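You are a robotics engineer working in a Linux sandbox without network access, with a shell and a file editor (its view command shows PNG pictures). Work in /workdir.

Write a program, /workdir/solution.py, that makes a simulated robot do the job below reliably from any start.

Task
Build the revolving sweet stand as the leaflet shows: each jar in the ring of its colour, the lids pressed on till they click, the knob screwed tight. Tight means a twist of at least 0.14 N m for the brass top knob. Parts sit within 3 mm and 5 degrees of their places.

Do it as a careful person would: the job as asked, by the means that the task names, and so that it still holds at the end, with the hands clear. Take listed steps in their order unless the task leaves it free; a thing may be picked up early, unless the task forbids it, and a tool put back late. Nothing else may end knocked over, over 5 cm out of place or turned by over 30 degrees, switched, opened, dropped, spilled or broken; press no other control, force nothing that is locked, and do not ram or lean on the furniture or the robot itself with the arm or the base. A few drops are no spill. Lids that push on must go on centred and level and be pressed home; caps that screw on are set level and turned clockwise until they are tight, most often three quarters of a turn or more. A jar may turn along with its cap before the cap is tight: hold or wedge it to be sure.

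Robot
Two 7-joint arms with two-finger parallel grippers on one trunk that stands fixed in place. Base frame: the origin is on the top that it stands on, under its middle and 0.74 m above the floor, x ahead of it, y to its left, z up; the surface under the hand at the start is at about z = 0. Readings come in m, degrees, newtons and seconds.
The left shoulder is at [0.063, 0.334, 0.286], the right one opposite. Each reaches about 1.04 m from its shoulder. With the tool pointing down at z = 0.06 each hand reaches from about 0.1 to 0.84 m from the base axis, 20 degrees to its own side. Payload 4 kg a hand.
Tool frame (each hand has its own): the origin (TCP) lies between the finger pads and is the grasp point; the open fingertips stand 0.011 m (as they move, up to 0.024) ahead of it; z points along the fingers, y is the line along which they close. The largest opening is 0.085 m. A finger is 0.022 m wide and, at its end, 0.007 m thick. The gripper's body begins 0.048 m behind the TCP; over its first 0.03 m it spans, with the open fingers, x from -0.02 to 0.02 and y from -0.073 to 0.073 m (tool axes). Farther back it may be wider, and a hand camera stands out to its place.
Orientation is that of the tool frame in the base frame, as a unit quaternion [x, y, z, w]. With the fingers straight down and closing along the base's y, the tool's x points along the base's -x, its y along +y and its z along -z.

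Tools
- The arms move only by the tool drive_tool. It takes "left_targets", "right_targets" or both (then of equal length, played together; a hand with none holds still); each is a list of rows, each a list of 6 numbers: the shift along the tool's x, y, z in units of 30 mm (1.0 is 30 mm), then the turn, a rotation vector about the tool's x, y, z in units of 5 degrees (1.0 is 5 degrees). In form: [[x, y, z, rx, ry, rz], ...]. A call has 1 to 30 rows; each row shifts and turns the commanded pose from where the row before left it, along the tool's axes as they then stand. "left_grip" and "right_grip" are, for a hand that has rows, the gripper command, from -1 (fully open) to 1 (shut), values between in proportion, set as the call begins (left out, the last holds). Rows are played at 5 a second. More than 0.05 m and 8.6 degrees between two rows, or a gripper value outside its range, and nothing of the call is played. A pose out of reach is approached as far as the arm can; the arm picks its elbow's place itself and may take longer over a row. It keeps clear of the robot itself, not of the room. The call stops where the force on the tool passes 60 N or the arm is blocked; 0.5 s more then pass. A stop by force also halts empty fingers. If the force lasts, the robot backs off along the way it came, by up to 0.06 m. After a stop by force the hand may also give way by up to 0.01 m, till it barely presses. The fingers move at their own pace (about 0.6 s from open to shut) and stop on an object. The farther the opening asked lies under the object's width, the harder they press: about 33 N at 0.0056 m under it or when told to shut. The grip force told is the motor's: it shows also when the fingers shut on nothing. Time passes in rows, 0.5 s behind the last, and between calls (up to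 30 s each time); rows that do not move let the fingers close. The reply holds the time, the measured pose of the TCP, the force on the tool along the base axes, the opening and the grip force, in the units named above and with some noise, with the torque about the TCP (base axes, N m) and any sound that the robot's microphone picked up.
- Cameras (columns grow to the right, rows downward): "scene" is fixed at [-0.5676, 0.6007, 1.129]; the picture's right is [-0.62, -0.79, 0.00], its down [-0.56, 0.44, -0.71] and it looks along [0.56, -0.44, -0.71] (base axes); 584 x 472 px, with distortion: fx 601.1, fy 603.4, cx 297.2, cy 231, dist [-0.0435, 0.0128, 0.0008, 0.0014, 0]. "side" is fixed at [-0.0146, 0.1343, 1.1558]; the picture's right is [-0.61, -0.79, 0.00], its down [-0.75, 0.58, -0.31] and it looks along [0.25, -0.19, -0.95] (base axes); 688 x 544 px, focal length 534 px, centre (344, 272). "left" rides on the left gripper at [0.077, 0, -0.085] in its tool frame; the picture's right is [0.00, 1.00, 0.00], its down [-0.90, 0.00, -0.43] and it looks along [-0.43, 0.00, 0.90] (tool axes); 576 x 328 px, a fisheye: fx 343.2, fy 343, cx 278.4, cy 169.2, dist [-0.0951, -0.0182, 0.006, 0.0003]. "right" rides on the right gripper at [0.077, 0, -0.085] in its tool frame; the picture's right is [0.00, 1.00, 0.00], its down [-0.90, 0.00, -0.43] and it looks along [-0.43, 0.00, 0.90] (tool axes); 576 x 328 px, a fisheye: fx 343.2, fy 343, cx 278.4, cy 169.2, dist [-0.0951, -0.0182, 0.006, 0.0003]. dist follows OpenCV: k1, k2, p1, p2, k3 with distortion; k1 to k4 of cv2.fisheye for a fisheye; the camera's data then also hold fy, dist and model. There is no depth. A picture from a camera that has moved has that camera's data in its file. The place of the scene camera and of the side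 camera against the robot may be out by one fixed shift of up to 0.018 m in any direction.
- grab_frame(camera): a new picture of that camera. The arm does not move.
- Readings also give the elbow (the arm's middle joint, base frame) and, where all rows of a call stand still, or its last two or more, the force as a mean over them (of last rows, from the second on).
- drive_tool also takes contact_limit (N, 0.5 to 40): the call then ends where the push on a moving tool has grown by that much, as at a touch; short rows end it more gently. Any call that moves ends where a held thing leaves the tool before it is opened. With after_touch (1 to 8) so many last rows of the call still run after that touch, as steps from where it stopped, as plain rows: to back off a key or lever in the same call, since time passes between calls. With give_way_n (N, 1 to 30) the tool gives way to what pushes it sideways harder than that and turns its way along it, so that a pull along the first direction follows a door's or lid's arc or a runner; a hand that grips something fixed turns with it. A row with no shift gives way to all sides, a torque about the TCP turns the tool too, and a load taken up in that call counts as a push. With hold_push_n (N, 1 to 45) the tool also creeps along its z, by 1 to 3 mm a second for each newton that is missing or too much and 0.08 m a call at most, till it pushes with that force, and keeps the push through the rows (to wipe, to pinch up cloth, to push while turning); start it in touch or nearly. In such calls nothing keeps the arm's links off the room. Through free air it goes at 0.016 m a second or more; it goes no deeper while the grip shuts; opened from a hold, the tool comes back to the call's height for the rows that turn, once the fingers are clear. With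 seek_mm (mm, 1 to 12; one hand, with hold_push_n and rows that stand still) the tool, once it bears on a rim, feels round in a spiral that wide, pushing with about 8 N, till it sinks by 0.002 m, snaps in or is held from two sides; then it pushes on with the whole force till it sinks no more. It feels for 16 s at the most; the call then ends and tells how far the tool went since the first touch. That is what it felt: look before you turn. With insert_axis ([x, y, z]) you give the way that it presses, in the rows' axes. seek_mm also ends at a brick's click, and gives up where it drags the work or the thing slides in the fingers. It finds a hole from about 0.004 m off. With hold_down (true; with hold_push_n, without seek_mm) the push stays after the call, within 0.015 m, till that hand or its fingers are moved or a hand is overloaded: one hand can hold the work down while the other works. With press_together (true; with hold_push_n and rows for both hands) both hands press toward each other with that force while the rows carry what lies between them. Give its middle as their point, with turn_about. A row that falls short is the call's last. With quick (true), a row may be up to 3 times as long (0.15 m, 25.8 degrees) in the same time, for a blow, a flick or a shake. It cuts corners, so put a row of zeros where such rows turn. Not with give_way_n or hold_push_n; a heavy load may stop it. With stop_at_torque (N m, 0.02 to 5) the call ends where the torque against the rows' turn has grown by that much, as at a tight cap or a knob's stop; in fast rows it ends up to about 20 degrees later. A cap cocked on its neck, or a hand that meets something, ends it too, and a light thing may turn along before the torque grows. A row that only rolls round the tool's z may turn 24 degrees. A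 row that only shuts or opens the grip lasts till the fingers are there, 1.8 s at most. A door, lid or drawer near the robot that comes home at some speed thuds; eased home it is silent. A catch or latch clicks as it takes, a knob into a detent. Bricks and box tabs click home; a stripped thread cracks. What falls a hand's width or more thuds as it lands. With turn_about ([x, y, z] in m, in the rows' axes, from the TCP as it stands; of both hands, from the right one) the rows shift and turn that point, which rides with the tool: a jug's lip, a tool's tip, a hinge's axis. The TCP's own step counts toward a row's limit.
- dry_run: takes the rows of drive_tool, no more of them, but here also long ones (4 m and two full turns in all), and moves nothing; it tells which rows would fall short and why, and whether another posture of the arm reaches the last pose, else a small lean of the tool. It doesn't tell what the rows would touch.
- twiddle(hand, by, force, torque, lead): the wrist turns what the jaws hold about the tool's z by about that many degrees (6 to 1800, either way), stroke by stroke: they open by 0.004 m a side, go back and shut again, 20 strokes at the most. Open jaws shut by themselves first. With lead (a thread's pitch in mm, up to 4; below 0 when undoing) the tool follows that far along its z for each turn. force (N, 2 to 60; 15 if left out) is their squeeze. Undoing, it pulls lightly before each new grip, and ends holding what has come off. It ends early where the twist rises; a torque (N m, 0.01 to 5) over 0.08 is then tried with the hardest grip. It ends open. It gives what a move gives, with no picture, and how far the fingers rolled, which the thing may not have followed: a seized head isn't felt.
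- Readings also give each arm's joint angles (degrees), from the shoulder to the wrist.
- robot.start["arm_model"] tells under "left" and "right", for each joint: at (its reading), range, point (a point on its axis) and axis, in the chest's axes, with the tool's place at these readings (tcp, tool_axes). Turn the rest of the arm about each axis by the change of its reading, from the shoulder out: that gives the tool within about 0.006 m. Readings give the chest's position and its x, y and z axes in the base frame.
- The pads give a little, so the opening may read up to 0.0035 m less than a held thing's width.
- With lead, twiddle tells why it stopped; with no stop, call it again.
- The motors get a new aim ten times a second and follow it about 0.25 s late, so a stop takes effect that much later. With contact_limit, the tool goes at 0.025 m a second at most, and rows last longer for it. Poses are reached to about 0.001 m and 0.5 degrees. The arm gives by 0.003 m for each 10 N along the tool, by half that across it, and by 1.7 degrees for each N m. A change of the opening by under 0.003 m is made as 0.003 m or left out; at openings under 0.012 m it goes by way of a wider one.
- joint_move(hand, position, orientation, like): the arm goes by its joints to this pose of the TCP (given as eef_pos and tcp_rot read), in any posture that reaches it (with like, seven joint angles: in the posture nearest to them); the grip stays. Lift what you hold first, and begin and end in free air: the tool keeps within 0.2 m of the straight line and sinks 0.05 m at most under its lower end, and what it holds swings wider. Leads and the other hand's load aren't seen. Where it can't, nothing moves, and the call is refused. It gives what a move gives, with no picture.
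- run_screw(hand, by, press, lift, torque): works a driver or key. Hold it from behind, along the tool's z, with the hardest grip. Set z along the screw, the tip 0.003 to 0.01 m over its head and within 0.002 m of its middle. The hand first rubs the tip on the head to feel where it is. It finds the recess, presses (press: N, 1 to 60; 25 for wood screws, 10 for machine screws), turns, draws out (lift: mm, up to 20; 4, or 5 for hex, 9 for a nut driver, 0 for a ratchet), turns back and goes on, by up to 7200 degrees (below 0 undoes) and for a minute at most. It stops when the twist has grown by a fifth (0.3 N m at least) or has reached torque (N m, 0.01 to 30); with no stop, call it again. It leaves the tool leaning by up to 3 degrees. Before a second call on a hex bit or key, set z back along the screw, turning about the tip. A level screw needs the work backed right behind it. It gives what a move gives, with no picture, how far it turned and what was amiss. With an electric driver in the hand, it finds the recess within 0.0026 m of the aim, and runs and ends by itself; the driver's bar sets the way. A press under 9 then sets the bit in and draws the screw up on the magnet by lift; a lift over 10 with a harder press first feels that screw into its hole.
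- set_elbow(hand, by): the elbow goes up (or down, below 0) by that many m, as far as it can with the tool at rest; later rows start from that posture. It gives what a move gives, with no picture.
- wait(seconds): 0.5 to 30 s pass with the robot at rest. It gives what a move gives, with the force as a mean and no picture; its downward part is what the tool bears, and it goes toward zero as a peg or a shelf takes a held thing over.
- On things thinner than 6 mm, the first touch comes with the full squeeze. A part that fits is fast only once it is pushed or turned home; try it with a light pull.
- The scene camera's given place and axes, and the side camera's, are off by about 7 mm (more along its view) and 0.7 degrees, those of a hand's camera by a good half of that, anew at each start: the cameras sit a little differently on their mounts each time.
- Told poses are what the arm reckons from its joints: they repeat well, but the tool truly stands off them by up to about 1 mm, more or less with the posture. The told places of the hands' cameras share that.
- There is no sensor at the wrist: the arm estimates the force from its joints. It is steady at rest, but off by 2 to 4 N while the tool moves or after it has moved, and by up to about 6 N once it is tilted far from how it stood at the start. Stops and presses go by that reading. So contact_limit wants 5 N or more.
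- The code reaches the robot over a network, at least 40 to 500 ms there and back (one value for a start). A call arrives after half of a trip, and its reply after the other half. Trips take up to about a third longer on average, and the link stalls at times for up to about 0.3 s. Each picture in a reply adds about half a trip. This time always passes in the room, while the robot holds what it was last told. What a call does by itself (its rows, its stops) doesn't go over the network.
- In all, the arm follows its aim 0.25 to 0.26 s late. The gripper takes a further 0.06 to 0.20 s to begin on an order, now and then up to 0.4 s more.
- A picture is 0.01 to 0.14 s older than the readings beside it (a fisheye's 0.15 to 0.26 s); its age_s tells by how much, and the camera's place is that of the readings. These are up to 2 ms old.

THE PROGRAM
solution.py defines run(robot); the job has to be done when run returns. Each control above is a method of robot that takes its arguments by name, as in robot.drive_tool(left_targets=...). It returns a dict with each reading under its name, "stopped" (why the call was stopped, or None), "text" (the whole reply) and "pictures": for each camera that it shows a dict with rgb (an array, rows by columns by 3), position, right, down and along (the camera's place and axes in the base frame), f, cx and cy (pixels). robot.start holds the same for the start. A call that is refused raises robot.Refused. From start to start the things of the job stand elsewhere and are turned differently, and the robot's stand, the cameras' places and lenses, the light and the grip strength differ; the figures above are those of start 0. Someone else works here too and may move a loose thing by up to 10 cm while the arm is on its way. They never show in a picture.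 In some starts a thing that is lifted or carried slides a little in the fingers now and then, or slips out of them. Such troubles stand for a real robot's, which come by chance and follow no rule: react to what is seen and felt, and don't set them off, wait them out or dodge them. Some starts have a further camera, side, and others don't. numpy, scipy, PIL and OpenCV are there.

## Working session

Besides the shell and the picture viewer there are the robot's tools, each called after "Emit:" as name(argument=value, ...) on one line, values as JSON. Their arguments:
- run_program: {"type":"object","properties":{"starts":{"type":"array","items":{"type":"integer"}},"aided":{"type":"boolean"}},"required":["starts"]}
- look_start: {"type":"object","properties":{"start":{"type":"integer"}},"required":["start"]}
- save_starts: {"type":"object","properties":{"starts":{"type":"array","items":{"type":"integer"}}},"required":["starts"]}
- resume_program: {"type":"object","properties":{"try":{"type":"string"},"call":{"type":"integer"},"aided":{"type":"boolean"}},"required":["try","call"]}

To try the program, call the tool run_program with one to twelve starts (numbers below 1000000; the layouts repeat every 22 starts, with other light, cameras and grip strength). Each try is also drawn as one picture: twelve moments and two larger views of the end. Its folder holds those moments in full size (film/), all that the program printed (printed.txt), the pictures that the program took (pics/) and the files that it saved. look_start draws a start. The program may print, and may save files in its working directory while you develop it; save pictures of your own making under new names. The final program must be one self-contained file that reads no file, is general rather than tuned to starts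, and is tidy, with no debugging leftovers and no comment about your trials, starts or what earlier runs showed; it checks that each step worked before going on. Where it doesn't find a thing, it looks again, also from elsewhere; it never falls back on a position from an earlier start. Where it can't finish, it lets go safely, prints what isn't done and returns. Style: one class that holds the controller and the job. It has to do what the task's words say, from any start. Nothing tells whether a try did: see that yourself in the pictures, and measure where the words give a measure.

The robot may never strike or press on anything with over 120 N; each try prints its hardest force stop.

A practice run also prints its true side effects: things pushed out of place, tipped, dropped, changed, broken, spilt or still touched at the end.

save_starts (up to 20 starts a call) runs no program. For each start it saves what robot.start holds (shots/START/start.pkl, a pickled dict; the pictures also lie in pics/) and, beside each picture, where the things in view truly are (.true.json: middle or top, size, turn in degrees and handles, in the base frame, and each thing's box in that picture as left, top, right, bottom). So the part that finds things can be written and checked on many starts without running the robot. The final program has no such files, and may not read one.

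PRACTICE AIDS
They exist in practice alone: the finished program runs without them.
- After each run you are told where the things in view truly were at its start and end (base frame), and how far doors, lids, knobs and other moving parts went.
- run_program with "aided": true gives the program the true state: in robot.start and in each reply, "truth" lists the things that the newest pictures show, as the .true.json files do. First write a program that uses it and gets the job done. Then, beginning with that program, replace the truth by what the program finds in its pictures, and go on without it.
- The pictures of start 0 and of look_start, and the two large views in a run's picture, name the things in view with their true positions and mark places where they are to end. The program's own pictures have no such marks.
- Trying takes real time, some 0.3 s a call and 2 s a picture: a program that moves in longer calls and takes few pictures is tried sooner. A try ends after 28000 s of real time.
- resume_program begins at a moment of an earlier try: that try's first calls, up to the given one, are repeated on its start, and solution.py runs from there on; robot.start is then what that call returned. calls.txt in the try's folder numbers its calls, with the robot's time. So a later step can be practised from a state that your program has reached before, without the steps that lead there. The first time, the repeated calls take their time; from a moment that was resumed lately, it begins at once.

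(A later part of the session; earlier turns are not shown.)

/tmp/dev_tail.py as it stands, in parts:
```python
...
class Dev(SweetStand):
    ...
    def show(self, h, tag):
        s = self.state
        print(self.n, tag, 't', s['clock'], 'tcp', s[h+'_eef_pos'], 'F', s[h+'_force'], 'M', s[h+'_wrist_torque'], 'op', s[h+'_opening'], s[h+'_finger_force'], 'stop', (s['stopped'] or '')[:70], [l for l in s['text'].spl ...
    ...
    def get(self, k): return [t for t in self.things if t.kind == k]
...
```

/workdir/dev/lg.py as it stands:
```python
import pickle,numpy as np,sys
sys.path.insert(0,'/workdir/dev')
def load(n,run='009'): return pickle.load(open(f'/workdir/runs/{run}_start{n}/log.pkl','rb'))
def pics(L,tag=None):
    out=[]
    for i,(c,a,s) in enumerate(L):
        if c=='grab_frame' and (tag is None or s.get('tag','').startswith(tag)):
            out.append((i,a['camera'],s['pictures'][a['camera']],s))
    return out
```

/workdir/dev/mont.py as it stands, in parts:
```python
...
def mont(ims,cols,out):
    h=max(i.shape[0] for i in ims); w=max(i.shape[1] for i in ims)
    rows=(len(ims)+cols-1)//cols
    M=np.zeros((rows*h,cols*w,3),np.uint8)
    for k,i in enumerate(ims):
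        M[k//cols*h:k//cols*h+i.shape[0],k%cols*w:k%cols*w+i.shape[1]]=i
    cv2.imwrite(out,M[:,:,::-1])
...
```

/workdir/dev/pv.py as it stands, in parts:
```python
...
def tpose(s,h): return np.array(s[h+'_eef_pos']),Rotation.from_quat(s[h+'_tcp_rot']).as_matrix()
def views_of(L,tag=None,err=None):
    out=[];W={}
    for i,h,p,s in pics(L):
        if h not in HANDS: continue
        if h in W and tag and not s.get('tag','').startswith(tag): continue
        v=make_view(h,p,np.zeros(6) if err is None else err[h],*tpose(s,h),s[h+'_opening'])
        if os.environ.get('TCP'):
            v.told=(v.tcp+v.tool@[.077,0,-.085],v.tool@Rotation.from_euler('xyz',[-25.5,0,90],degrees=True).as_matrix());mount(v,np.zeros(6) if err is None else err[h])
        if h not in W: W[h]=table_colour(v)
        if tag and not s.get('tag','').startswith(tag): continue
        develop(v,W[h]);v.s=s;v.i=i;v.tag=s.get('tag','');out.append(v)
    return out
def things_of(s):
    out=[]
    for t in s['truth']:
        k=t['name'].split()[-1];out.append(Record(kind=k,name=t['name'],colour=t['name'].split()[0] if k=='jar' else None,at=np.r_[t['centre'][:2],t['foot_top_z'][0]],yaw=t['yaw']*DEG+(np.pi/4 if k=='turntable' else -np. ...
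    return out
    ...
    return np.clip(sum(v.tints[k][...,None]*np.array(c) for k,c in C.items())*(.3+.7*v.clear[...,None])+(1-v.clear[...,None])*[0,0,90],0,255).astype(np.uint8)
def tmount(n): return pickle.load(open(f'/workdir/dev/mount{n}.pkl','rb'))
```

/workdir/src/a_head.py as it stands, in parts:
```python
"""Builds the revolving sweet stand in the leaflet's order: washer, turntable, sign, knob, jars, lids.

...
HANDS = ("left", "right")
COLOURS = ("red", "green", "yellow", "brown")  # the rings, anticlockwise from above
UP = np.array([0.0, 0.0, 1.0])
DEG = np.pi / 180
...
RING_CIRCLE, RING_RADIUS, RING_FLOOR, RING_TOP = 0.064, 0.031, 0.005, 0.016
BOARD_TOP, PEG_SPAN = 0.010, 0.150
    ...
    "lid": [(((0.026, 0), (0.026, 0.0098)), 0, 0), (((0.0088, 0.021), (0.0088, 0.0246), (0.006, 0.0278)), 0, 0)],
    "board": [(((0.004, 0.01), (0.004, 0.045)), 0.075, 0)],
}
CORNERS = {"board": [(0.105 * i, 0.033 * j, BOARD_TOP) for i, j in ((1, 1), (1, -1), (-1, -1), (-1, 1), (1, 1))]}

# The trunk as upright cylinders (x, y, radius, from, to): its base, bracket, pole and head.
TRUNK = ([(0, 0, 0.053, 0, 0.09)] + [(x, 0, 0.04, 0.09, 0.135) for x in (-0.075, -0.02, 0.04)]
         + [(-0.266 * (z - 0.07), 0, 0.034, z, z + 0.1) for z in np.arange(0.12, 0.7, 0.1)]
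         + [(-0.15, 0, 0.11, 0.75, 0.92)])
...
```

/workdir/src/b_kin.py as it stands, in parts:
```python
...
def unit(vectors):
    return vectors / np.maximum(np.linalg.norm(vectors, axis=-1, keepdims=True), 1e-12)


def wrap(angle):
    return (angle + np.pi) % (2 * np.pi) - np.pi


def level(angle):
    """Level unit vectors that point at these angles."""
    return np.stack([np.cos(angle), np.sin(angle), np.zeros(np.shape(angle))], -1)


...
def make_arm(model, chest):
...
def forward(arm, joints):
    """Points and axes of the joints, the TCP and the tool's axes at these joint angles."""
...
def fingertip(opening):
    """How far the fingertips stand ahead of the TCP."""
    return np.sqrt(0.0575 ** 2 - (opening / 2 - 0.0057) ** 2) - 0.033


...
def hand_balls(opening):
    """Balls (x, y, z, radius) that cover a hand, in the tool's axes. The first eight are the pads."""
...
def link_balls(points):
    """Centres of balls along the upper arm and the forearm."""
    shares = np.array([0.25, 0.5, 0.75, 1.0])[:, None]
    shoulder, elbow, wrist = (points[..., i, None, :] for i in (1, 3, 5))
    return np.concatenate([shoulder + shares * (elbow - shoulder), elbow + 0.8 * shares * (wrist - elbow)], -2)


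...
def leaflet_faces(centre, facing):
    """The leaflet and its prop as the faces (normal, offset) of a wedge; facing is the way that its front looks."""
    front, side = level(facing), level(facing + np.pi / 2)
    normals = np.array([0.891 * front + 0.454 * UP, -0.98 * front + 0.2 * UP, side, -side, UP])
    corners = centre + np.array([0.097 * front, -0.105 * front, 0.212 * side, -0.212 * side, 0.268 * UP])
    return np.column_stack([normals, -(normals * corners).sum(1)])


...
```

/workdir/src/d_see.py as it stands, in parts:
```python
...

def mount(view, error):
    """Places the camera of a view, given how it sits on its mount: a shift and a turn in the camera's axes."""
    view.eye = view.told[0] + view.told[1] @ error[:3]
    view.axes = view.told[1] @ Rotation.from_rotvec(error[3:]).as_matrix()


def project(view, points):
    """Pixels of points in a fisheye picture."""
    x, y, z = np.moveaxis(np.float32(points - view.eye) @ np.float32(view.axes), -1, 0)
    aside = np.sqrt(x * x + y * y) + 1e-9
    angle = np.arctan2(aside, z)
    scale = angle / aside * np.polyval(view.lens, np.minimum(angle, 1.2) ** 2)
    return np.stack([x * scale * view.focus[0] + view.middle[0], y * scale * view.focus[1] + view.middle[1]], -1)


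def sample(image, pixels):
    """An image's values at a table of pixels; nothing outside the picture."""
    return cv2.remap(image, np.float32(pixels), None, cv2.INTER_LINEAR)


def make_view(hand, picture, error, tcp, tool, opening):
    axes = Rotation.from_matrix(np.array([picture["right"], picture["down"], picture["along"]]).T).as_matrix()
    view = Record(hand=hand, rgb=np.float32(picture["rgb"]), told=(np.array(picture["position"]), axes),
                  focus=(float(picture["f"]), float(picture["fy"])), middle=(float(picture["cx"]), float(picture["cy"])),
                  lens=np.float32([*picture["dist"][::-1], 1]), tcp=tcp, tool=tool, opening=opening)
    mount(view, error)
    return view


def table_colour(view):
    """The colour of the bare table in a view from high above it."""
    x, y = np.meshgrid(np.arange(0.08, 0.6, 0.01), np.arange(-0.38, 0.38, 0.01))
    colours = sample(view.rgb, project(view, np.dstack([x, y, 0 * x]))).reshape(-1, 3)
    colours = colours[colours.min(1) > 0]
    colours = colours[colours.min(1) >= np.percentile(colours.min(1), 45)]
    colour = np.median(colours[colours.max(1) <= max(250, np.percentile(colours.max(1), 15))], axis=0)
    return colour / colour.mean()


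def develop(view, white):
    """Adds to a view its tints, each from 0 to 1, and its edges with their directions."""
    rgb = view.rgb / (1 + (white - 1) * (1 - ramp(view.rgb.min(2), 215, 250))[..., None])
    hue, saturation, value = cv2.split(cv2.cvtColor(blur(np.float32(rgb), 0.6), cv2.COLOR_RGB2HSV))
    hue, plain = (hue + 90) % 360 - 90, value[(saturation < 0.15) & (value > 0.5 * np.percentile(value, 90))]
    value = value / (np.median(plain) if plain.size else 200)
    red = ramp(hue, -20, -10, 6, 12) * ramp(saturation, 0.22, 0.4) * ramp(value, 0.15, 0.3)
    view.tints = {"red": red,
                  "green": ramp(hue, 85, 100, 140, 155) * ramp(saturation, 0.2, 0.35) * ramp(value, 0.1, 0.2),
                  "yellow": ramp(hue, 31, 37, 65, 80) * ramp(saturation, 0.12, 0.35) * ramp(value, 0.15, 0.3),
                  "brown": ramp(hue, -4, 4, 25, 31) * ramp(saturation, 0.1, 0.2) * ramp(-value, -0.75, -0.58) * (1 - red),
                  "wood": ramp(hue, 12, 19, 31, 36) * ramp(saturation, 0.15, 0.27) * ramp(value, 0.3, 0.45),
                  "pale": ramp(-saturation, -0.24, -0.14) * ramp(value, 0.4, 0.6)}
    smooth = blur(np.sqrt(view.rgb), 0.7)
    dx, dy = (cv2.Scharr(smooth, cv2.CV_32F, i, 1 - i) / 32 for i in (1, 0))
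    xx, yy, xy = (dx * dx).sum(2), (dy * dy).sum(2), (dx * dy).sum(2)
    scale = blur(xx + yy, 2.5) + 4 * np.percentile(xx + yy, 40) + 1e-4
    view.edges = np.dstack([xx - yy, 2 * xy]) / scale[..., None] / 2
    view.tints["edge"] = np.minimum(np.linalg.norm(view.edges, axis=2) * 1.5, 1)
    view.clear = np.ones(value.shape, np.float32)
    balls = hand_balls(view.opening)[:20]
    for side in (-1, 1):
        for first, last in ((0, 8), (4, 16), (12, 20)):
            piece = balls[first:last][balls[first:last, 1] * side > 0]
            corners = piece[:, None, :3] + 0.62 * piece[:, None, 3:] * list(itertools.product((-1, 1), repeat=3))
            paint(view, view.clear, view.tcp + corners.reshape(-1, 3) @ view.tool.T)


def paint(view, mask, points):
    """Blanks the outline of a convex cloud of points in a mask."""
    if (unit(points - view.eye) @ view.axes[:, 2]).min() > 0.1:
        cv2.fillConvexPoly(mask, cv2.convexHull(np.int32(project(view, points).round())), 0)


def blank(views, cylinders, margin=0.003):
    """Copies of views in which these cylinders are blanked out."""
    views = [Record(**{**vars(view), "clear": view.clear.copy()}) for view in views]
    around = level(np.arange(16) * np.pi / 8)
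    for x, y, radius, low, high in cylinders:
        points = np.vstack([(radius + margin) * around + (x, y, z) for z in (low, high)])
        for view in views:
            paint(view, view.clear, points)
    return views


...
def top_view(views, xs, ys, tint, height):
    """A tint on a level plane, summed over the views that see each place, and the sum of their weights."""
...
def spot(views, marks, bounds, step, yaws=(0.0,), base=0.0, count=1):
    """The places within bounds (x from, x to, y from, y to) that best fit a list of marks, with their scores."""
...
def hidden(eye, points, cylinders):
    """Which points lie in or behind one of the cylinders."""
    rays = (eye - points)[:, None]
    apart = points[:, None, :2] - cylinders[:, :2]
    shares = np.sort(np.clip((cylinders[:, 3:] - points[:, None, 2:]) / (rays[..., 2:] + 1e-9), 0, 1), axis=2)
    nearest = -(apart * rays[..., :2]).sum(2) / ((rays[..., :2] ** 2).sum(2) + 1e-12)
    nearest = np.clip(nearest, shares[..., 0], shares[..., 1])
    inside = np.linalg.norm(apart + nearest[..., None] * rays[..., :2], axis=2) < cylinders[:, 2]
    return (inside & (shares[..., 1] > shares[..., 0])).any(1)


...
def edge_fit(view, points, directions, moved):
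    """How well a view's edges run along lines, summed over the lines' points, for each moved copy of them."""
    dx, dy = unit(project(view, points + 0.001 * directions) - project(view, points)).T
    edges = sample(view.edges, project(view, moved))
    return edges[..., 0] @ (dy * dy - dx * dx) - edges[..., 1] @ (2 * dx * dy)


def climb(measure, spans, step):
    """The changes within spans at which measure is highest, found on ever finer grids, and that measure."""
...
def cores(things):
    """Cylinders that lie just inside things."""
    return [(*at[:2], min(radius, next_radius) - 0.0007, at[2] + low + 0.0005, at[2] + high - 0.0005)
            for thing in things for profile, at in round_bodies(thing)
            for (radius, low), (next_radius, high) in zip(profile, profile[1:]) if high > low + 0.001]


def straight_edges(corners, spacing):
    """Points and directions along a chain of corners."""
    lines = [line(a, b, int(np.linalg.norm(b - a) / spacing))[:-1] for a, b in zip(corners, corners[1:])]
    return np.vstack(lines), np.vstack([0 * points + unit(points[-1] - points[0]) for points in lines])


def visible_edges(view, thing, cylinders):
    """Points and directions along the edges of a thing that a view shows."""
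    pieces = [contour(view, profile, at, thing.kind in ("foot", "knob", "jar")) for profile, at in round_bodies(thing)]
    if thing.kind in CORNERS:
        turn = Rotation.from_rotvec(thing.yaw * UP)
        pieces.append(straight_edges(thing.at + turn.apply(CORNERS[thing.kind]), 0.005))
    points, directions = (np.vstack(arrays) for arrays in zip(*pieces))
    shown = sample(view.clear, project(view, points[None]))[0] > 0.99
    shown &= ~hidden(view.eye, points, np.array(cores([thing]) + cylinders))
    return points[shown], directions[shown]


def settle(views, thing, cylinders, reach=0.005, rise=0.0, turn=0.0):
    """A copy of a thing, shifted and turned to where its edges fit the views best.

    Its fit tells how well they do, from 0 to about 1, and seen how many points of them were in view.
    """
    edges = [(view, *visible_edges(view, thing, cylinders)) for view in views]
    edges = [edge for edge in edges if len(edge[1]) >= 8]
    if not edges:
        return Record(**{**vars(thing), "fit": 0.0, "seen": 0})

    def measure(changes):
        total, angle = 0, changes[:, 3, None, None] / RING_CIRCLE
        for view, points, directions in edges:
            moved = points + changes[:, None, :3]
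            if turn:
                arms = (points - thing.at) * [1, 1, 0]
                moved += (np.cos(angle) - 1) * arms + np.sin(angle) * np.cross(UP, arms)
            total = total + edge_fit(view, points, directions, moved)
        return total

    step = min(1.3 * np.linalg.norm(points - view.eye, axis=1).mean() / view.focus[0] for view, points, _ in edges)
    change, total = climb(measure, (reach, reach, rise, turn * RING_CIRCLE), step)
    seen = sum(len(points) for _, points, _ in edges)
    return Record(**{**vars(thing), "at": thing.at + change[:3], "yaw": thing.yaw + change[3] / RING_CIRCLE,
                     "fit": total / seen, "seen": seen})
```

View /workdir/v/a.png

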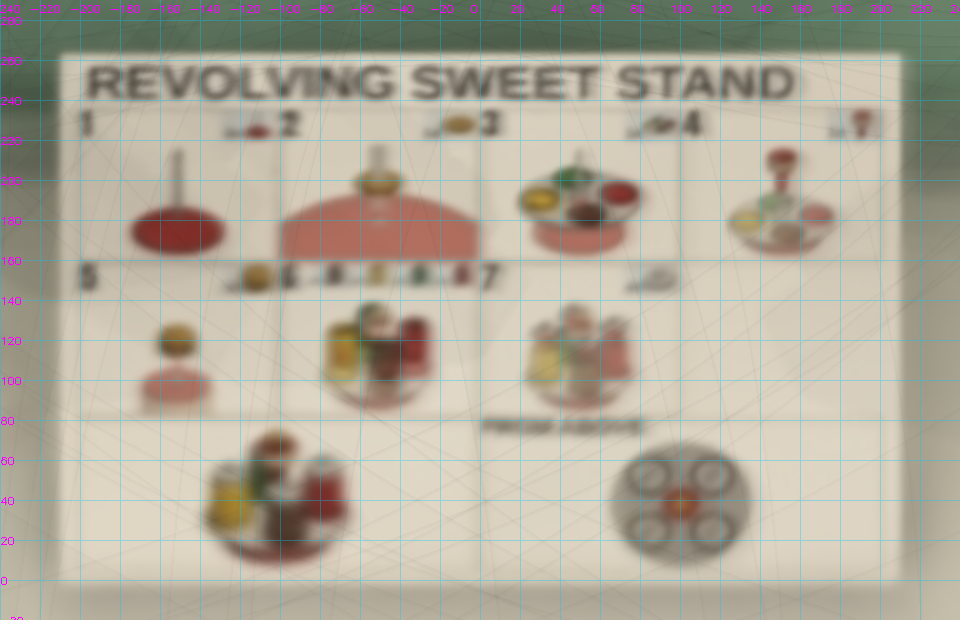

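```bash
cd /workdir && python3 - <<'E'
s=open('src/d_see.py').read()
a=s.index('def mount(');b=s.index('def project(')
s=s[:a]+s[b:]
a=s.index('def make_view(');b=s.index('def table_colour(')
s=s[:a]+'''def told_mount(picture, tcp, tool):
    """A hand camera's place and axes in its tool's frame, as they are told."""
    axes = Rotation.from_matrix(np.array([picture["right"], picture["down"], picture["along"]]).T).as_matrix()
    return tool.T @ (picture["position"] - tcp), tool.T @ axes


def make_view(hand, picture, tcp, tool, opening, machine):
    """A picture with the pose of the hand that took it, and with the robot's own body as cylinders."""
    return Record(hand=hand, rgb=np.float32(picture["rgb"]), tcp=tcp, tool=tool, opening=opening, machine=machine,
                  focus=(float(picture["f"]), float(picture["fy"])), middle=(float(picture["cx"]), float(picture["cy"])),
                  lens=np.float32([*picture["dist"][::-1], 1]))


def aim(view, mount):
    """Places a view's camera on its mount, and finds the pixels that are clear of the robot."""
    view.eye, view.axes = view.tcp + view.tool @ mount[0], view.tool @ mount[1]
    view.clear = np.ones(view.rgb.shape[:2], np.float32)
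    balls, cube = hand_balls(view.opening), list(itertools.product((-1, 1), repeat=3))
    for side, (first, last) in itertools.product((-1, 1), ((0, 8), (4, 16), (12, 20))):
        piece = balls[first:last][balls[first:last, 1] * side > 0]
        paint(view, view.tcp + (piece[:, None, :3] + 0.9 * piece[:, None, 3:] * cube).reshape(-1, 3) @ view.tool.T)
    view.clear = blank([view], view.machine)[0].clear


'''+s[b:]
a=s.index('    view.clear = np.ones(value.shape');b=s.index('def paint(')
s=s[:a]+'\n\n'+s[b:]
s=s.replace('''def paint(view, mask, points):
    """Blanks the outline of a convex cloud of points in a mask."""''','''def paint(view, points):
    """Marks what lies within the outline of a cloud of points as not clear."""''').replace("cv2.fillConvexPoly(mask,","cv2.fillConvexPoly(view.clear,").replace("paint(view, view.clear, points)","paint(view, points)")
s+='''

def pad_edges(view, side):
    """Points and directions along the outline of a finger's pad."""
    inner, tip = side * view.opening / 2, fingertip(view.opening) - 0.0007
    outer = inner + side * 0.0072
    corners = np.array([(0.0105, outer, tip - 0.015), (0.0105, outer, tip), (0.0105, inner, tip),
                        (-0.0105, inner, tip), (-0.0105, inner, tip - 0.02)])
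    return straight_edges(view.tcp + corners @ view.tool.T, 0.0008)


def calibrate(views, mounts, told, things, reach):
    """Finds how the cameras sit on their mounts, from the pads nearby and from things that several views show."""
    rays = []  # the view, the direction in its camera's axes, the point, the thing's number and the likely error
    for view in views:
        for side in (-1, 1):
            points, directions = pad_edges(view, side)
            shift, _ = climb(lambda shifts: edge_fit(view, points, directions, points + (shifts @ view.tool.T)[:, None]),
                             (reach, reach, 0), 0.0004)
            middle = points.mean(0)
            rays.append((view, unit(middle + view.tool @ shift - view.eye) @ view.axes, middle, -1, 0.0004))
        for number, thing in enumerate(things):
            seen = settle([view], thing, cores(other for other in things if other is not thing), reach)
            if seen.fit > 0.3 and seen.share > 0.6:
                rise = UP * (0.08 if thing.kind == "sign" else 0.01)
                rays.append((view, unit(seen.at + rise - view.eye) @ view.axes, thing.at + rise, number, 0.001))

    def mounted(guess):
        return {hand: (told[hand][0] + 0.005 * error[:3], told[hand][1] @ Rotation.from_rotvec(0.008 * error[3:]).as_matrix())
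                for hand, error in zip(HANDS, guess[:12].reshape(2, 6))}

    def misses(guess):
        trial, shifts = mounted(guess), np.pad(0.01 * guess[12:].reshape(-1, 2), ((0, 1), (0, 1)))
        return np.concatenate([0.7 * guess] + [
            np.cross(trial[view.hand][1] @ ray, (point + shifts[number] - view.tcp) @ view.tool - trial[view.hand][0]) / error
            for view, ray, point, number, error in rays])

    guess = least_squares(misses, np.zeros(12 + 2 * len(things)), loss="soft_l1", max_nfev=25).x
    mounts.update(mounted(guess))
    for thing, shift in zip(things, 0.01 * guess[12:].reshape(-1, 2)):
        thing.at = thing.at + np.append(shift, 0)
    for view in views:
        aim(view, mounts[view.hand])


def mark(tint, height, radius, weight=1, hole=-1, offset=(0, 0)):
    """A level disc or ring on a thing that shows a tint, or with a weight under 0 doesn't show it."""
    return Record(tint=tint, height=height, radii=(hole, radius), weight=weight, offset=np.array(offset))


def marks_of(kind, colour):
    """The marks by which a kind of thing is known."""
    if kind == "foot":
        return [mark("red", 0.012, 0.064, 2), mark("red", 0.012, 0.072, hole=0.055), mark("pale", 0.012, 0.1, hole=0.084)]
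    if kind == "turntable":
        offsets = RING_CIRCLE * level(np.arange(4) * np.pi / 2)[:, :2]
        return ([mark(tint, 0.011, 0.028, offset=offset) for tint, offset in zip(COLOURS, offsets)]
                + [mark("pale", 0.011, 0.028)])
    if kind == "board":
        return ([mark("wood", 0.01, 0.03, offset=(along, 0)) for along in (-0.075, -0.025, 0.025, 0.075)]
                + [mark("wood", 0.01, 0.03, -1, offset=offset) for offset in
                   ((0.135, 0), (-0.135, 0), *itertools.product((-0.06, 0.06), (-0.063, 0.063)))])
    if kind == "leaflet":
        print_on = [("red", -0.151, 0.175, 0.01, 1), ("red", -0.05, 0.174, 0.014, 1), ("pale", -0.05, 0.11, 0.018, -1),
                    ("pale", -0.1, 0.035, 0.018, -1), ("edge", 0.1, 0.038, 0.02, 1), ("pale", 0.1, 0.038, 0.02, 1),
                    ("pale", 0.15, 0.11, 0.02, 1), ("pale", -0.17, 0.035, 0.018, 1), ("edge", 0.01, 0.035, 0.018, -1)]
        return [mark(tint, height, radius, weight, offset=(0.097 - 0.577 * height, aside))
                for tint, aside, height, radius, weight in print_on]
    if kind == "sign":
        return [mark("red", 0.085, 0.025, 2, 0.008), mark("red", 0.085, 0.04, -1, 0.03), mark("edge", 0.085, 0.02, -1, 0.011),
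                mark("edge", 0.085, 0.029, 1, 0.024), mark("pale", 0.085, 0.06, 0.5, 0.04)]
    if kind == "jar":
        return [mark(colour, 0.052, 0.021), mark(colour, 0.012, 0.02), mark(colour, 0.035, 0.045, -1, 0.03),
                mark("edge", 0.052, 0.021), mark("pale", 0.035, 0.06, 1, 0.04)]
    if kind == "lid":
        return [mark("edge", 0.01, 0.028, 2, 0.024), mark("edge", 0.026, 0.011), mark("edge", 0.01, 0.044, -1, 0.034),
                mark("pale", 0.01, 0.03, 2)]
    height, radius, hole = (0.012, 0.013, -1) if kind == "knob" else (0.004, 0.015, 0.006)
    return [mark("yellow", height, radius, 2, hole), mark("yellow", height, 0.028, -2, 0.018),
            mark("brown", height, 0.05, -1, 0.03)]


def search(views, like, others, bounds, count=3):
    """Things of a kind that the views show within bounds, the likeliest first. Other known things are blanked out."""
    others = [other for other in others if other.kind != "board"]
    nearest = min(np.linalg.norm(view.eye - like.at) for view in views)
    step = 0.002 if bounds[1] - bounds[0] < 0.3 and nearest < 0.5 else 0.004
    yaws = np.arange(0, 2 * np.pi, 3 * DEG) if like.kind in ("turntable", "board", "leaflet") else (0.0,)
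    shown, found = blank(views, cores(others), 0.004), []
    for place in spot(shown, marks_of(like.kind, like.colour), bounds, step, yaws, like.at[2], count):
        if place.score > 0.4:
            thing = Record(**{**vars(like), **vars(place)})
            found.append(settle(views, thing, cores(others), 1.6 * step, turn=3 * DEG * (len(yaws) > 1)))
    return sorted(found, key=lambda thing: -thing.score - 0.3 * thing.fit)
'''
s=s.replace('''    edges = [edge for edge in edges if len(edge[1]) >= 8]
    if not edges:
        return Record(**{**vars(thing), "fit": 0.0, "seen": 0})
''','''    share = max(share for *_, share in edges)
    edges = [edge[:3] for edge in edges if len(edge[1]) >= 8]
    if not edges:
        return Record(**{**vars(thing), "fit": 0.0, "share": 0.0})
''').replace('''"fit": total / seen, "seen": seen})''','''"fit": total / seen, "share": share})''').replace("and seen how many points of them were in view.","and its share how much of them the best view shows.")
s=s.replace('''    shown = sample(view.clear, project(view, points[None]))[0] > 0.99
    shown &= ~hidden(view.eye, points, np.array(cores([thing]) + cylinders))
    return points[shown], directions[shown]''','''    facing = ~hidden(view.eye, points, cores([thing]))
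    shown = facing & (sample(view.clear, project(view, points[None]))[0] > 0.99) & ~hidden(view.eye, points, cylinders)
    return points[shown], directions[shown], shown.sum() / max(facing.sum(), 1)''').replace('''that a view shows."""
    pieces''','''that a view shows, and their share of all that face it."""
    pieces''').replace('''    rays = (eye - points)[:, None]
''','''    rays, cylinders = (eye - points)[:, None], np.reshape(cylinders, (-1, 5))
''')
open('src/d_see.py','w').write(s)
s=open('src/a_head.py').read()
s=s.replace('''0.075, 0)],
}
CORNERS = {"board": [(0.105 * i, 0.033 * j, BOARD_TOP) for i, j in ((1, 1), (1, -1), (-1, -1), (-1, 1), (1, 1))]}''','''0.075, 0)],
    "leaflet": [],
}
AROUND = ((1, 1), (1, -1), (-1, -1), (-1, 1), (1, 1))
CORNERS = {"board": [(0.105 * i, 0.033 * j, BOARD_TOP) for i, j in AROUND],
           "leaflet": [(0.021 - 0.076 * i, 0.21 * j, 0.132 + 0.132 * i) for i, j in AROUND]}''')
open('src/a_head.py','w').write(s)
s=open('src/b_kin.py').read()
s=s.replace("0.891 * front + 0.454 * UP, -0.98 * front + 0.2 * UP","0.866 * front + 0.5 * UP, -0.988 * front + 0.15 * UP").replace("0.097 * front, -0.105 * front","0.1 * front, -0.105 * front")
s+='''

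def arm_cylinders(arm, joints, with_hand=True):
    """An arm and its base as upright cylinders."""
    points, _, tcp, axes = forward(arm, joints)
    centres = np.vstack([link_balls(points), tcp - np.outer([0.03, 0.1, 0.17, 0.24, 0.31] * with_hand, axes[:, 2])])
    return [(x, y, 0.065, z - 0.06, z + 0.06) for x, y, z in centres] + [(*points[0, :2], 0.05, 0, 0.34)]
'''
open('src/b_kin.py','w').write(s)
s=open('dev/pv.py').read()
a=s.index('def views_of');b=s.index('def things_of')
s=s[:a]+'''NOM=(np.array([.077,0,-.085]),Rotation.from_euler('xyz',[-25.5,0,90],degrees=True).as_matrix())
def as_mount(e): return NOM[0]+NOM[1]@e[:3],NOM[1]@Rotation.from_rotvec(e[3:]).as_matrix()
def told_of(L): s=L[0][2];return {h:told_mount(s['pictures'][h],*tpose(s,h)) for h in HANDS}
def views_of(L,tag=None,mounts=None):
    out=[];W={};s0=L[0][2];mounts=mounts or told_of(L)
    arms={h:make_arm(s0['arm_model'][h],np.array(s0['chest position'])) for h in HANDS}
    for i,h,p,s in pics(L):
        if h not in HANDS: continue
        if h in W and tag and not s.get('tag','').startswith(tag): continue
        M=TRUNK+[c for g in HANDS for c in arm_cylinders(arms[g],np.array(s[g+'_joint angles'])*DEG,g!=h)]
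        v=make_view(h,p,*tpose(s,h),s[h+'_opening'],M);aim(v,mounts[h])
        if h not in W: W[h]=table_colour(v)
        if tag and not s.get('tag','').startswith(tag): continue
        develop(v,W[h]);v.s=s;v.i=i;v.tag=s.get('tag','');out.append(v)
    return out
'''+s[b:]
s=s.replace("def tmount(n): return pickle.load(open(f'/workdir/dev/mount{n}.pkl','rb'))","def tmount(n): return {h:as_mount(e) for h,e in pickle.load(open(f'/workdir/dev/mount{n}.pkl','rb')).items()}")
open('dev/pv.py','w').write(s)
E
cat > dev/sv.py <<'E'
from pv import *
import time
B=(-.12,1.05,-.72,.72)
def like(k,c=None,z=0): return Record(kind=k,colour=c,at=np.array([.3,0,z]),yaw=0.)
for a in sys.argv[1:]:
    run,n=a.split(':') if ':' in a else ('009',a);n=int(n)
    L=load(n,run);told=told_of(L);M=dict(told);V=views_of(L,'survey' if run!='008' else None);T=things_of(L[0][2])+things_of(V[-1].s);t0=time.time();K=[]
    def rep(F,k,c=None,take=1):
        o=f'  {c or "":6}{k:9}'
        for f in F[:take+1]:
            t=min([t for t in T if t.kind==k and t.colour==c],key=lambda t:np.linalg.norm(t.at-f.at));e=np.linalg.norm((t.at-f.at)[:2])*1e3
            o+=f' | s{f.score:.2f} f{f.fit:.2f} e{e:.1f}'+(f' y{wrap(f.yaw-t.yaw)/DEG:.0f}' if k in('turntable','board','leaflet') else '')
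        print(o);K.extend(F[:take])
    print(a)
    for k in('foot','turntable'): rep(search(V,like(k),K,B),k)
    calibrate(V,M,told,K,.013);calibrate(V,M,told,K,.003)
    rep(search(V,like('leaflet'),K,B),'leaflet')
    lf=K[-1]
    for v in V: paint(v,lf.at+Rotation.from_rotvec(lf.yaw*UP).apply(CORNERS['leaflet']))
    rep(search(V,like('board'),K,B),'board')
    rep(search(V,like('sign'),K,B),'sign')
    for c in COLOURS: rep(search(V,like('jar',c),K,B),'jar',c)
    rep(search(V,like('washer',z=.018),K,B),'washer')
    rep(search(V,like('knob'),K,B),'knob')
    rep(search(V,like('lid'),K,B,10),'lid',take=4)
    for k in (0,1):
        if k: calibrate(V,M,told,[t for t in K if t.kind in('foot','turntable','lid')],.003)
        if run=='009':
            R=tmount(n);print('  cal',*[np.r_[(M[h][0]-R[h][0])*1e3,Rotation.from_matrix(R[h][1].T@M[h][1]).as_rotvec()/DEG].round(1) for h in HANDS],round(time.time()-t0))
    pickle.dump(M,open(f'/workdir/dev/cal{n}.pkl','wb'))
E
cd dev; export OMP_NUM_THREADS=1; python3 sv.py 0 > /tmp/m1 2>&1 & python3 sv.py 12 > /tmp/m2 2>&1; wait; cat /tmp/m1 /tmp/m2
```

```text
0
        foot      | s0.97 f0.64 e2.1 | s0.69 f0.06 e38.4
        turntable | s0.93 f0.60 e3.8 y-0
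        leaflet   | s0.77 f1.07 e1.9 y0 | s0.77 f0.00 e670.9 y119
Traceback (most recent call last):
  File "/workdir/dev/sv.py", line 20, in <module>
    rep(search(V,like('board'),K,B),'board')
    ~~~^^^^^^^^^^^^^^^^^^^^^^^^^^^^^^^^^^^^^
  File "/workdir/dev/sv.py", line 11, in rep
    t=min([t for t in T if t.kind==k and t.colour==c],key=lambda t:np.linalg.norm(t.at-f.at));e=np.linalg.norm((t.at-f.at)[:2])*1e3
ValueError: min() iterable argument is empty
12
        foot      | s0.96 f0.85 e5.2 | s0.69 f0.09 e29.7
        turntable | s0.94 f0.59 e5.3 y0
        leaflet   | s0.77 f0.94 e1.0 y-0 | s0.66 f0.04 e596.3 y151
        board     | s0.91 f0.67 e0.2 y90 | s0.81 f0.38 e40.6 y-92
        sign      | s0.89 f0.94 e0.3 | s0.60 f0.25 e463.3
  red   jar       | s0.86 f0.62 e1.9 | s0.48 f1.06 e335.6
  green jar       | s0.83 f0.55 e1.2 | s0.48 f0.66 e219.5
  yellowjar       | s0.86 f0.53 e1.0 | s0.63 f0.19 e647.8
  brown jar       | s0.85 f0.63 e1.4 | s0.59 f0.54 e823.2
        washer    | s0.88 f0.95 e0.7 | s0.91 f0.34 e164.5
        knob      | s0.94 f0.35 e9.7 | s0.62 f0.92 e145.8
        lid       | s0.78 f0.51 e1.2 | s0.74 f0.60 e1.2 | s0.78 f0.49 e1.4 | s0.77 f0.44 e1.3 | s0.67 f0.25 e628.3
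  cal [-0.1  0.2 -0.2  0.  -0.   0.2] [-0.2  0.3 -0.6  0.1 -0.1 -0.2] 6
  cal [-0.3  0.2 -0.3  0.1 -0.   0.2] [ 0.   0.3 -0.6 -0.  -0.   0.1] 6
```

```bash
cd /workdir/dev; python3 - <<'E'
s=open('sv.py').read()
s=s.replace("    def rep(","    T+=[Record(kind='board',colour=None,at=(t.at+.075*level(t.yaw+np.pi/2))*[1,1,0],yaw=t.yaw+np.pi/2) for t in T if t.kind=='washer'];T=[t for t in T if not(t.kind=='board' and hasattr(t,'name'))];OUT.clear()\n    def rep(")
s=s.replace("        print(o);K","        OUT.append((c or '',k,[(f.score,f.fit,np.linalg.norm((min([t for t in T if t.kind==k and t.colour==c],key=lambda t:np.linalg.norm(t.at-f.at)).at-f.at)[:2])*1e3) for f in F],take))\n        if os.environ.get('V'):print(o)\n        K").replace("B=(-.12","OUT=[];B=(-.12")
s=s.replace("    for k in (0,1):","    for c,k,F,take in OUT:\n        g=F[:take];b=[f for f in F[take:] if f[2]>50]\n        print(' ',c[:1]+k[:4],'MISS' if len(g)<take else '%.2f/%.2f/%.0f'%(min(f[0] for f in g),min(f[1] for f in g),max(f[2] for f in g)),'(%.2f/%.2f)'%b[0][:2] if b else '',end='')\n    print()\n    for k in (1,):")
open('sv.py','w').write(s)
E
export OMP_NUM_THREADS=1; python3 sv.py 0 1 2 4 5 6 008:5 > /tmp/m1 2>&1 & python3 sv.py 7 8 11 12 14 21 > /tmp/m2 2>&1; wait; cat /tmp/m1 /tmp/m2
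```

```text
0
  foot 0.97/0.64/2   turn 0.93/0.60/4   leaf 0.77/1.07/2 (0.77/0.00)  boar 0.93/0.67/1   sign 0.90/0.79/1 (0.62/0.24)  rjar 0.83/0.48/8 (0.49/0.59)  gjar 0.84/0.56/1 (0.49/0.59)  yjar 0.86/0.63/0 (0.64/0.16)  bjar 0.83/0.49/1 (0.54/0.45)  wash 0.90/0.85/0 (0.87/0.36)  knob 0.95/0.95/1 (0.68/0.33)  lid 0.70/0.41/2 (0.65/0.31)
  cal [-0.3  0.2 -0.   0.2 -0.1  0.1] [-0.1 -0.  -0.1  0.   0.   0.1] 7
1
  foot 0.96/0.67/4   turn 0.94/0.56/3 (0.41/0.14)  leaf 0.78/1.04/1 (0.74/0.02)  boar 0.92/0.58/2   sign 0.88/0.90/1 (0.62/0.29)  rjar 0.84/0.57/2 (0.48/0.55)  gjar 0.81/0.58/1 (0.48/0.55)  yjar 0.85/0.49/2 (0.66/0.18)  bjar 0.84/0.62/1 (0.52/0.09)  wash 0.90/0.81/1 (0.84/0.34)  knob 0.93/0.92/0 (0.68/0.53)  lid 0.71/0.49/2 (0.68/0.25)
  cal [ 0.2 -0.5  0.8 -0.1  0.1 -0. ] [-0.2  0.  -0.8  0.   0.  -0.1] 6
2
  foot 0.96/0.77/6   turn 0.92/0.47/8   leaf 0.79/1.07/1 (0.70/0.07)  boar 0.93/0.69/2   sign 0.90/0.90/0 (0.63/0.30)  rjar 0.85/0.59/0 (0.49/0.48)  gjar 0.85/0.67/0 (0.48/0.60)  yjar 0.86/0.67/1 (0.60/0.12)  bjar 0.81/0.41/1 (0.54/-0.07)  wash 0.86/0.86/0 (0.87/0.35)  knob 0.96/1.03/0 (0.68/0.39)  lid 0.73/0.42/1 (0.70/0.24)
  cal [ 0.1 -0.  -0.3 -0.   0.  -0.1] [-0.5 -0.2 -0.1  0.   0.  -0. ] 6
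4
  foot 0.96/0.60/5   turn 0.90/0.62/2   leaf 0.76/1.07/1 (0.74/0.02)  boar 0.92/0.52/3   sign 0.90/0.81/1 (0.66/0.10)  rjar 0.85/0.53/2 (0.49/0.16)  gjar 0.82/0.51/1 (0.49/0.16)  yjar 0.86/0.67/1 (0.62/0.13)  bjar 0.85/0.57/1 (0.52/0.16)  wash 0.87/0.74/0 (0.89/0.40)  knob 0.96/0.99/1 (0.72/0.38)  lid 0.73/0.44/1 (0.72/0.26)
  cal [-0.3  0.3  0.3  0.1 -0.  -0. ] [-0.4  0.4  0.6  0.  -0.   0.1] 6
5
  foot 0.96/0.77/3   turn 0.95/0.81/3   leaf 0.76/0.90/1 (0.60/0.05)  boar 0.94/0.78/4   sign 0.89/0.79/2 (0.65/0.33)  rjar 0.85/0.65/1 (0.49/0.56)  gjar 0.76/0.51/11 (0.49/0.56)  yjar 0.82/0.52/2 (0.62/0.28)  bjar 0.83/0.46/1 (0.49/0.56)  wash 0.93/0.75/3 (0.90/0.51)  knob 0.96/0.94/2 (0.61/0.58)  lid 0.70/0.35/5 (0.68/0.25)
  cal [ 0.1  0.8  1.3 -0.  -0.   0.1] [-0.8 -2.4 -0.6  0.   0.2  0. ] 5
6
  foot 0.95/0.62/5   turn 0.81/0.42/4   leaf 0.78/0.97/3 (0.77/0.04)  boar 0.93/0.59/3   sign 0.83/0.50/1 (0.63/0.29)  rjar 0.86/0.56/3 (0.48/0.38)  gjar 0.80/0.50/9 (0.48/0.51)  yjar 0.86/0.68/2 (0.62/0.14)  bjar 0.85/0.60/2 (0.56/0.23)  wash 0.93/0.74/2 (0.83/0.31)  knob 0.95/0.98/2 (0.63/0.47)  lid 0.72/0.34/3 (0.67/0.29)
  cal [ 1.4  1.7  0.1  0.  -0.2 -0. ] [ 0.4 -0.5  0.4  0.1  0.   0.2] 5
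Traceback (most recent call last):
  File "/workdir/dev/sv.py", line 7, in <module>
    L=load(n,run);told=told_of(L);M=dict(told);V=views_of(L,'survey' if run!='008' else None);T=things_of(L[0][2])+things_of(V[-1].s);t0=time.time();K=[]
                                                                                                ~~~~~~~~~^^^^^^^^^
  File "/workdir/dev/pv.py", line 25, in things_of
    for t in s['truth']:
             ~^^^^^^^^^
KeyError: 'truth'
7
  foot 0.97/0.66/4   turn 0.90/0.60/4   leaf 0.72/0.87/1 (0.71/0.00)  boar 0.89/0.59/4   sign 0.83/0.82/2 (0.68/0.13)  rjar 0.85/0.65/1 (0.49/1.04)  gjar 0.81/0.44/3 (0.49/1.04)  yjar 0.83/0.51/3 (0.50/0.79)  bjar 0.85/0.54/1 (0.49/1.04)  wash 0.87/0.69/2 (0.85/0.36)  knob 0.95/1.01/1 (0.64/0.54)  lid 0.74/0.49/2 (0.71/0.27)
  cal [-1.  -0.  -1.1  0.1  0.1  0.1] [-1.7 -2.   0.2 -0.   0.1  0.2] 6
8
  foot 0.97/0.47/5   turn 0.89/0.48/7   leaf 0.79/1.03/2 (0.78/0.03)  boar 0.75/0.46/23   sign 0.90/0.90/1 (0.62/0.28)  rjar 0.86/0.60/0 (0.48/0.11)  gjar 0.83/0.54/3 (0.48/0.11)  yjar 0.85/0.67/1 (0.58/0.09)  bjar 0.85/0.54/1 (0.50/0.04)  wash 0.88/0.53/484 (0.61/0.78)  knob 0.61/0.62/303 (0.61/0.53)  lid 0.74/0.45/2 (0.66/0.34)
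  cal [-0.3 -0.4 -0.2  0.1  0.   0. ] [-0.1 -0.2 -0.1  0.   0.   0.1] 5
11
  foot 0.96/0.75/7   turn 0.92/0.57/8   leaf 0.77/1.07/1 (0.74/0.00)  boar 0.87/0.51/2   sign 0.83/0.52/6 (0.64/0.12)  rjar 0.84/0.57/2 (0.49/0.32)  gjar 0.84/0.67/2 (0.49/0.32)  yjar 0.85/0.54/1 (0.65/0.17)  bjar 0.85/0.53/1 (0.49/0.32)  wash 0.91/0.87/2 (0.85/0.36)  knob 0.95/0.97/1 (0.61/0.70)  lid 0.74/0.41/2 (0.70/0.21)
  cal [-0.1  0.2  0.4  0.  -0.1  0.2] [-0.2  0.4  0.  -0.  -0.1  0.1] 6
12
  foot 0.96/0.85/5   turn 0.94/0.59/5   leaf 0.77/0.94/1 (0.66/0.04)  boar 0.91/0.67/0   sign 0.89/0.94/0 (0.60/0.25)  rjar 0.86/0.62/2 (0.48/1.06)  gjar 0.83/0.55/1 (0.48/0.66)  yjar 0.86/0.53/1 (0.63/0.19)  bjar 0.85/0.63/1 (0.59/0.54)  wash 0.88/0.95/1 (0.91/0.34)  knob 0.94/0.35/10 (0.62/0.92)  lid 0.74/0.44/1 (0.67/0.25)
  cal [-0.3  0.2 -0.3  0.1 -0.   0.2] [ 0.   0.3 -0.6 -0.  -0.   0.1] 6
14
  foot 0.95/0.78/2   turn 0.94/0.60/3   leaf 0.76/1.07/1 (0.73/0.04)  boar 0.93/0.55/1   sign 0.89/0.83/1 (0.63/0.25)  rjar 0.85/0.54/1 (0.49/0.54)  gjar 0.84/0.63/1 (0.49/0.54)  yjar 0.86/0.60/0 (0.54/0.15)  bjar 0.81/0.43/2 (0.49/0.54)  wash 0.76/0.77/3 (0.86/0.38)  knob 0.94/0.73/4 (0.61/0.67)  lid 0.70/0.39/2 (0.68/0.17)
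  cal [-0.1  0.  -0.1 -0.   0.  -0. ] [-0.2 -0.3  0.   0.   0.1 -0.3] 5
21
  foot 0.93/0.55/2   turn 0.87/0.47/5   leaf 0.77/1.03/2 (0.77/0.05)  boar 0.93/0.57/1   sign 0.89/0.84/0 (0.60/0.26)  rjar 0.86/0.59/1 (0.49/0.46)  gjar 0.80/0.49/0 (0.49/0.46)  yjar 0.86/0.61/1 (0.64/0.23)  bjar 0.84/0.60/1 (0.56/0.34)  wash 0.93/0.74/1 (0.89/0.29)  knob 0.93/0.43/3 (0.61/0.84)  lid 0.73/0.44/1 (0.67/0.30)
  cal [-0.4 -0.5  0.6  0.1  0.   0. ] [-0.   0.2  0.1 -0.  -0.1  0.1] 6
```

```bash
cd /workdir/dev
cat > sv2.py <<'E'
from pv import *
B=(-.12,1.05,-.72,.72)
def like(k,c=None,z=0): return Record(kind=k,colour=c,at=np.array([.3,0,z]),yaw=0.)
ims=[]
for n in (0,2,4,5,6,7,8,14):
    L=load(n);V=views_of(L,'survey',pickle.load(open(f'cal{n}.pkl','rb')));T=things_of(V[-1].s)
    lf=[t for t in T if t.kind=='leaflet'][0];lf.at[2]=0
    for v in V: paint(v,lf.at+Rotation.from_rotvec(lf.yaw*UP).apply(CORNERS['leaflet']))
    K=[t for t in T if t.kind not in('lid','leaflet','board')]
    F=search(V,like('lid'),K,B,10);print(n,[(f'{f.score:.2f}/{f.fit:.2f}',*f.at[:2].round(2).tolist()) for f in F[3:7]])
    xs,ys=np.arange(B[0],B[1],.0033),np.arange(B[2],B[3],.0033);t,w=top_view(blank(V,cores(K),.004),xs,ys,'edge',.01);p,_=top_view(V,xs,ys,'pale',0)
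    im=np.uint8(np.dstack([t/(w+.05)*255]*2+[np.where(w<.1,160,t/(w+.05)*255)])).copy()
    for k,f in enumerate(F): cv2.circle(im,(int((f.at[0]-B[0])/.0033),int((f.at[1]-B[2])/.0033)),14,(0,255,0) if k<4 else (255,0,0),1)
    ims.append(im[::-1])
mont(ims,4,'/workdir/v/a.png')
E
python3 sv2.py
```

```text
Traceback (most recent call last):
  File "/workdir/dev/sv2.py", line 7, in <module>
    lf=[t for t in T if t.kind=='leaflet'][0];lf.at[2]=0
       ~~~~~~~~~~~~~~~~~~~~~~~~~~~~~~~~~~~^^^
IndexError: list index out of range
```

View /workdir/v/a.png

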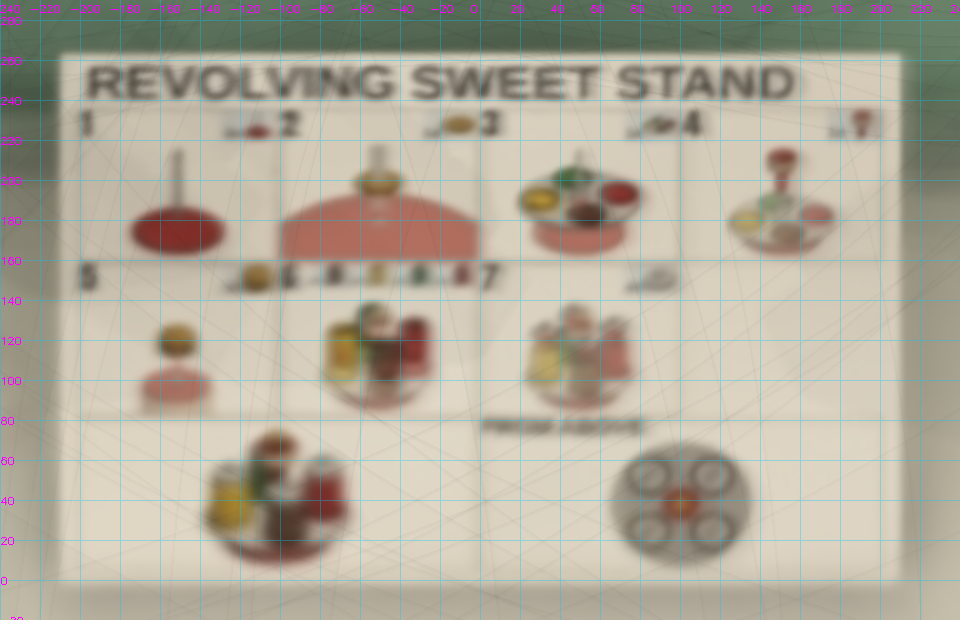

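```bash
cd /workdir/dev; sed -i 's/T=things_of(V\[-1\].s)/T=things_of(L[0][2])/' sv2.py; python3 sv2.py
```

```text
0 [('0.71/0.42', 0.04, -0.23), ('0.67/0.36', 0.73, -0.02), ('0.64/0.35', 0.73, -0.2), ('0.64/0.20', 0.1, -0.31)]
2 [('0.73/0.45', 0.22, -0.34), ('0.67/0.39', 0.57, -0.28), ('0.70/0.21', 0.09, -0.29), ('0.69/0.15', 0.29, -0.41)]
4 [('0.73/0.45', 0.18, -0.36), ('0.72/0.26', 0.1, -0.29), ('0.66/0.30', 0.5, -0.19), ('0.66/0.23', 0.73, -0.08)]
5 [('0.74/0.43', 0.85, 0.27), ('0.65/0.23', 0.09, -0.3), ('0.67/0.14', 0.08, 0.38), ('0.66/0.13', 0.84, -0.13)]
6 [('0.72/0.35', 0.22, -0.52), ('0.66/0.24', 0.91, -0.13), ('0.66/0.24', 0.91, -0.05), ('0.64/0.26', 0.91, -0.16)]
7 [('0.73/0.56', 0.23, 0.06), ('0.68/0.22', 0.08, -0.38), ('0.66/0.28', 0.35, -0.24), ('0.67/0.22', 0.38, -0.24)]
8 [('0.74/0.53', 0.2, -0.02), ('0.69/0.22', 0.09, 0.29), ('0.65/0.30', 0.57, -0.09), ('0.66/0.19', 0.1, -0.31)]
14 [('0.70/0.40', 0.08, -0.15), ('0.70/0.15', 0.1, 0.29), ('0.68/0.17', 0.05, -0.29), ('0.66/0.21', 0.89, -0.01)]
```

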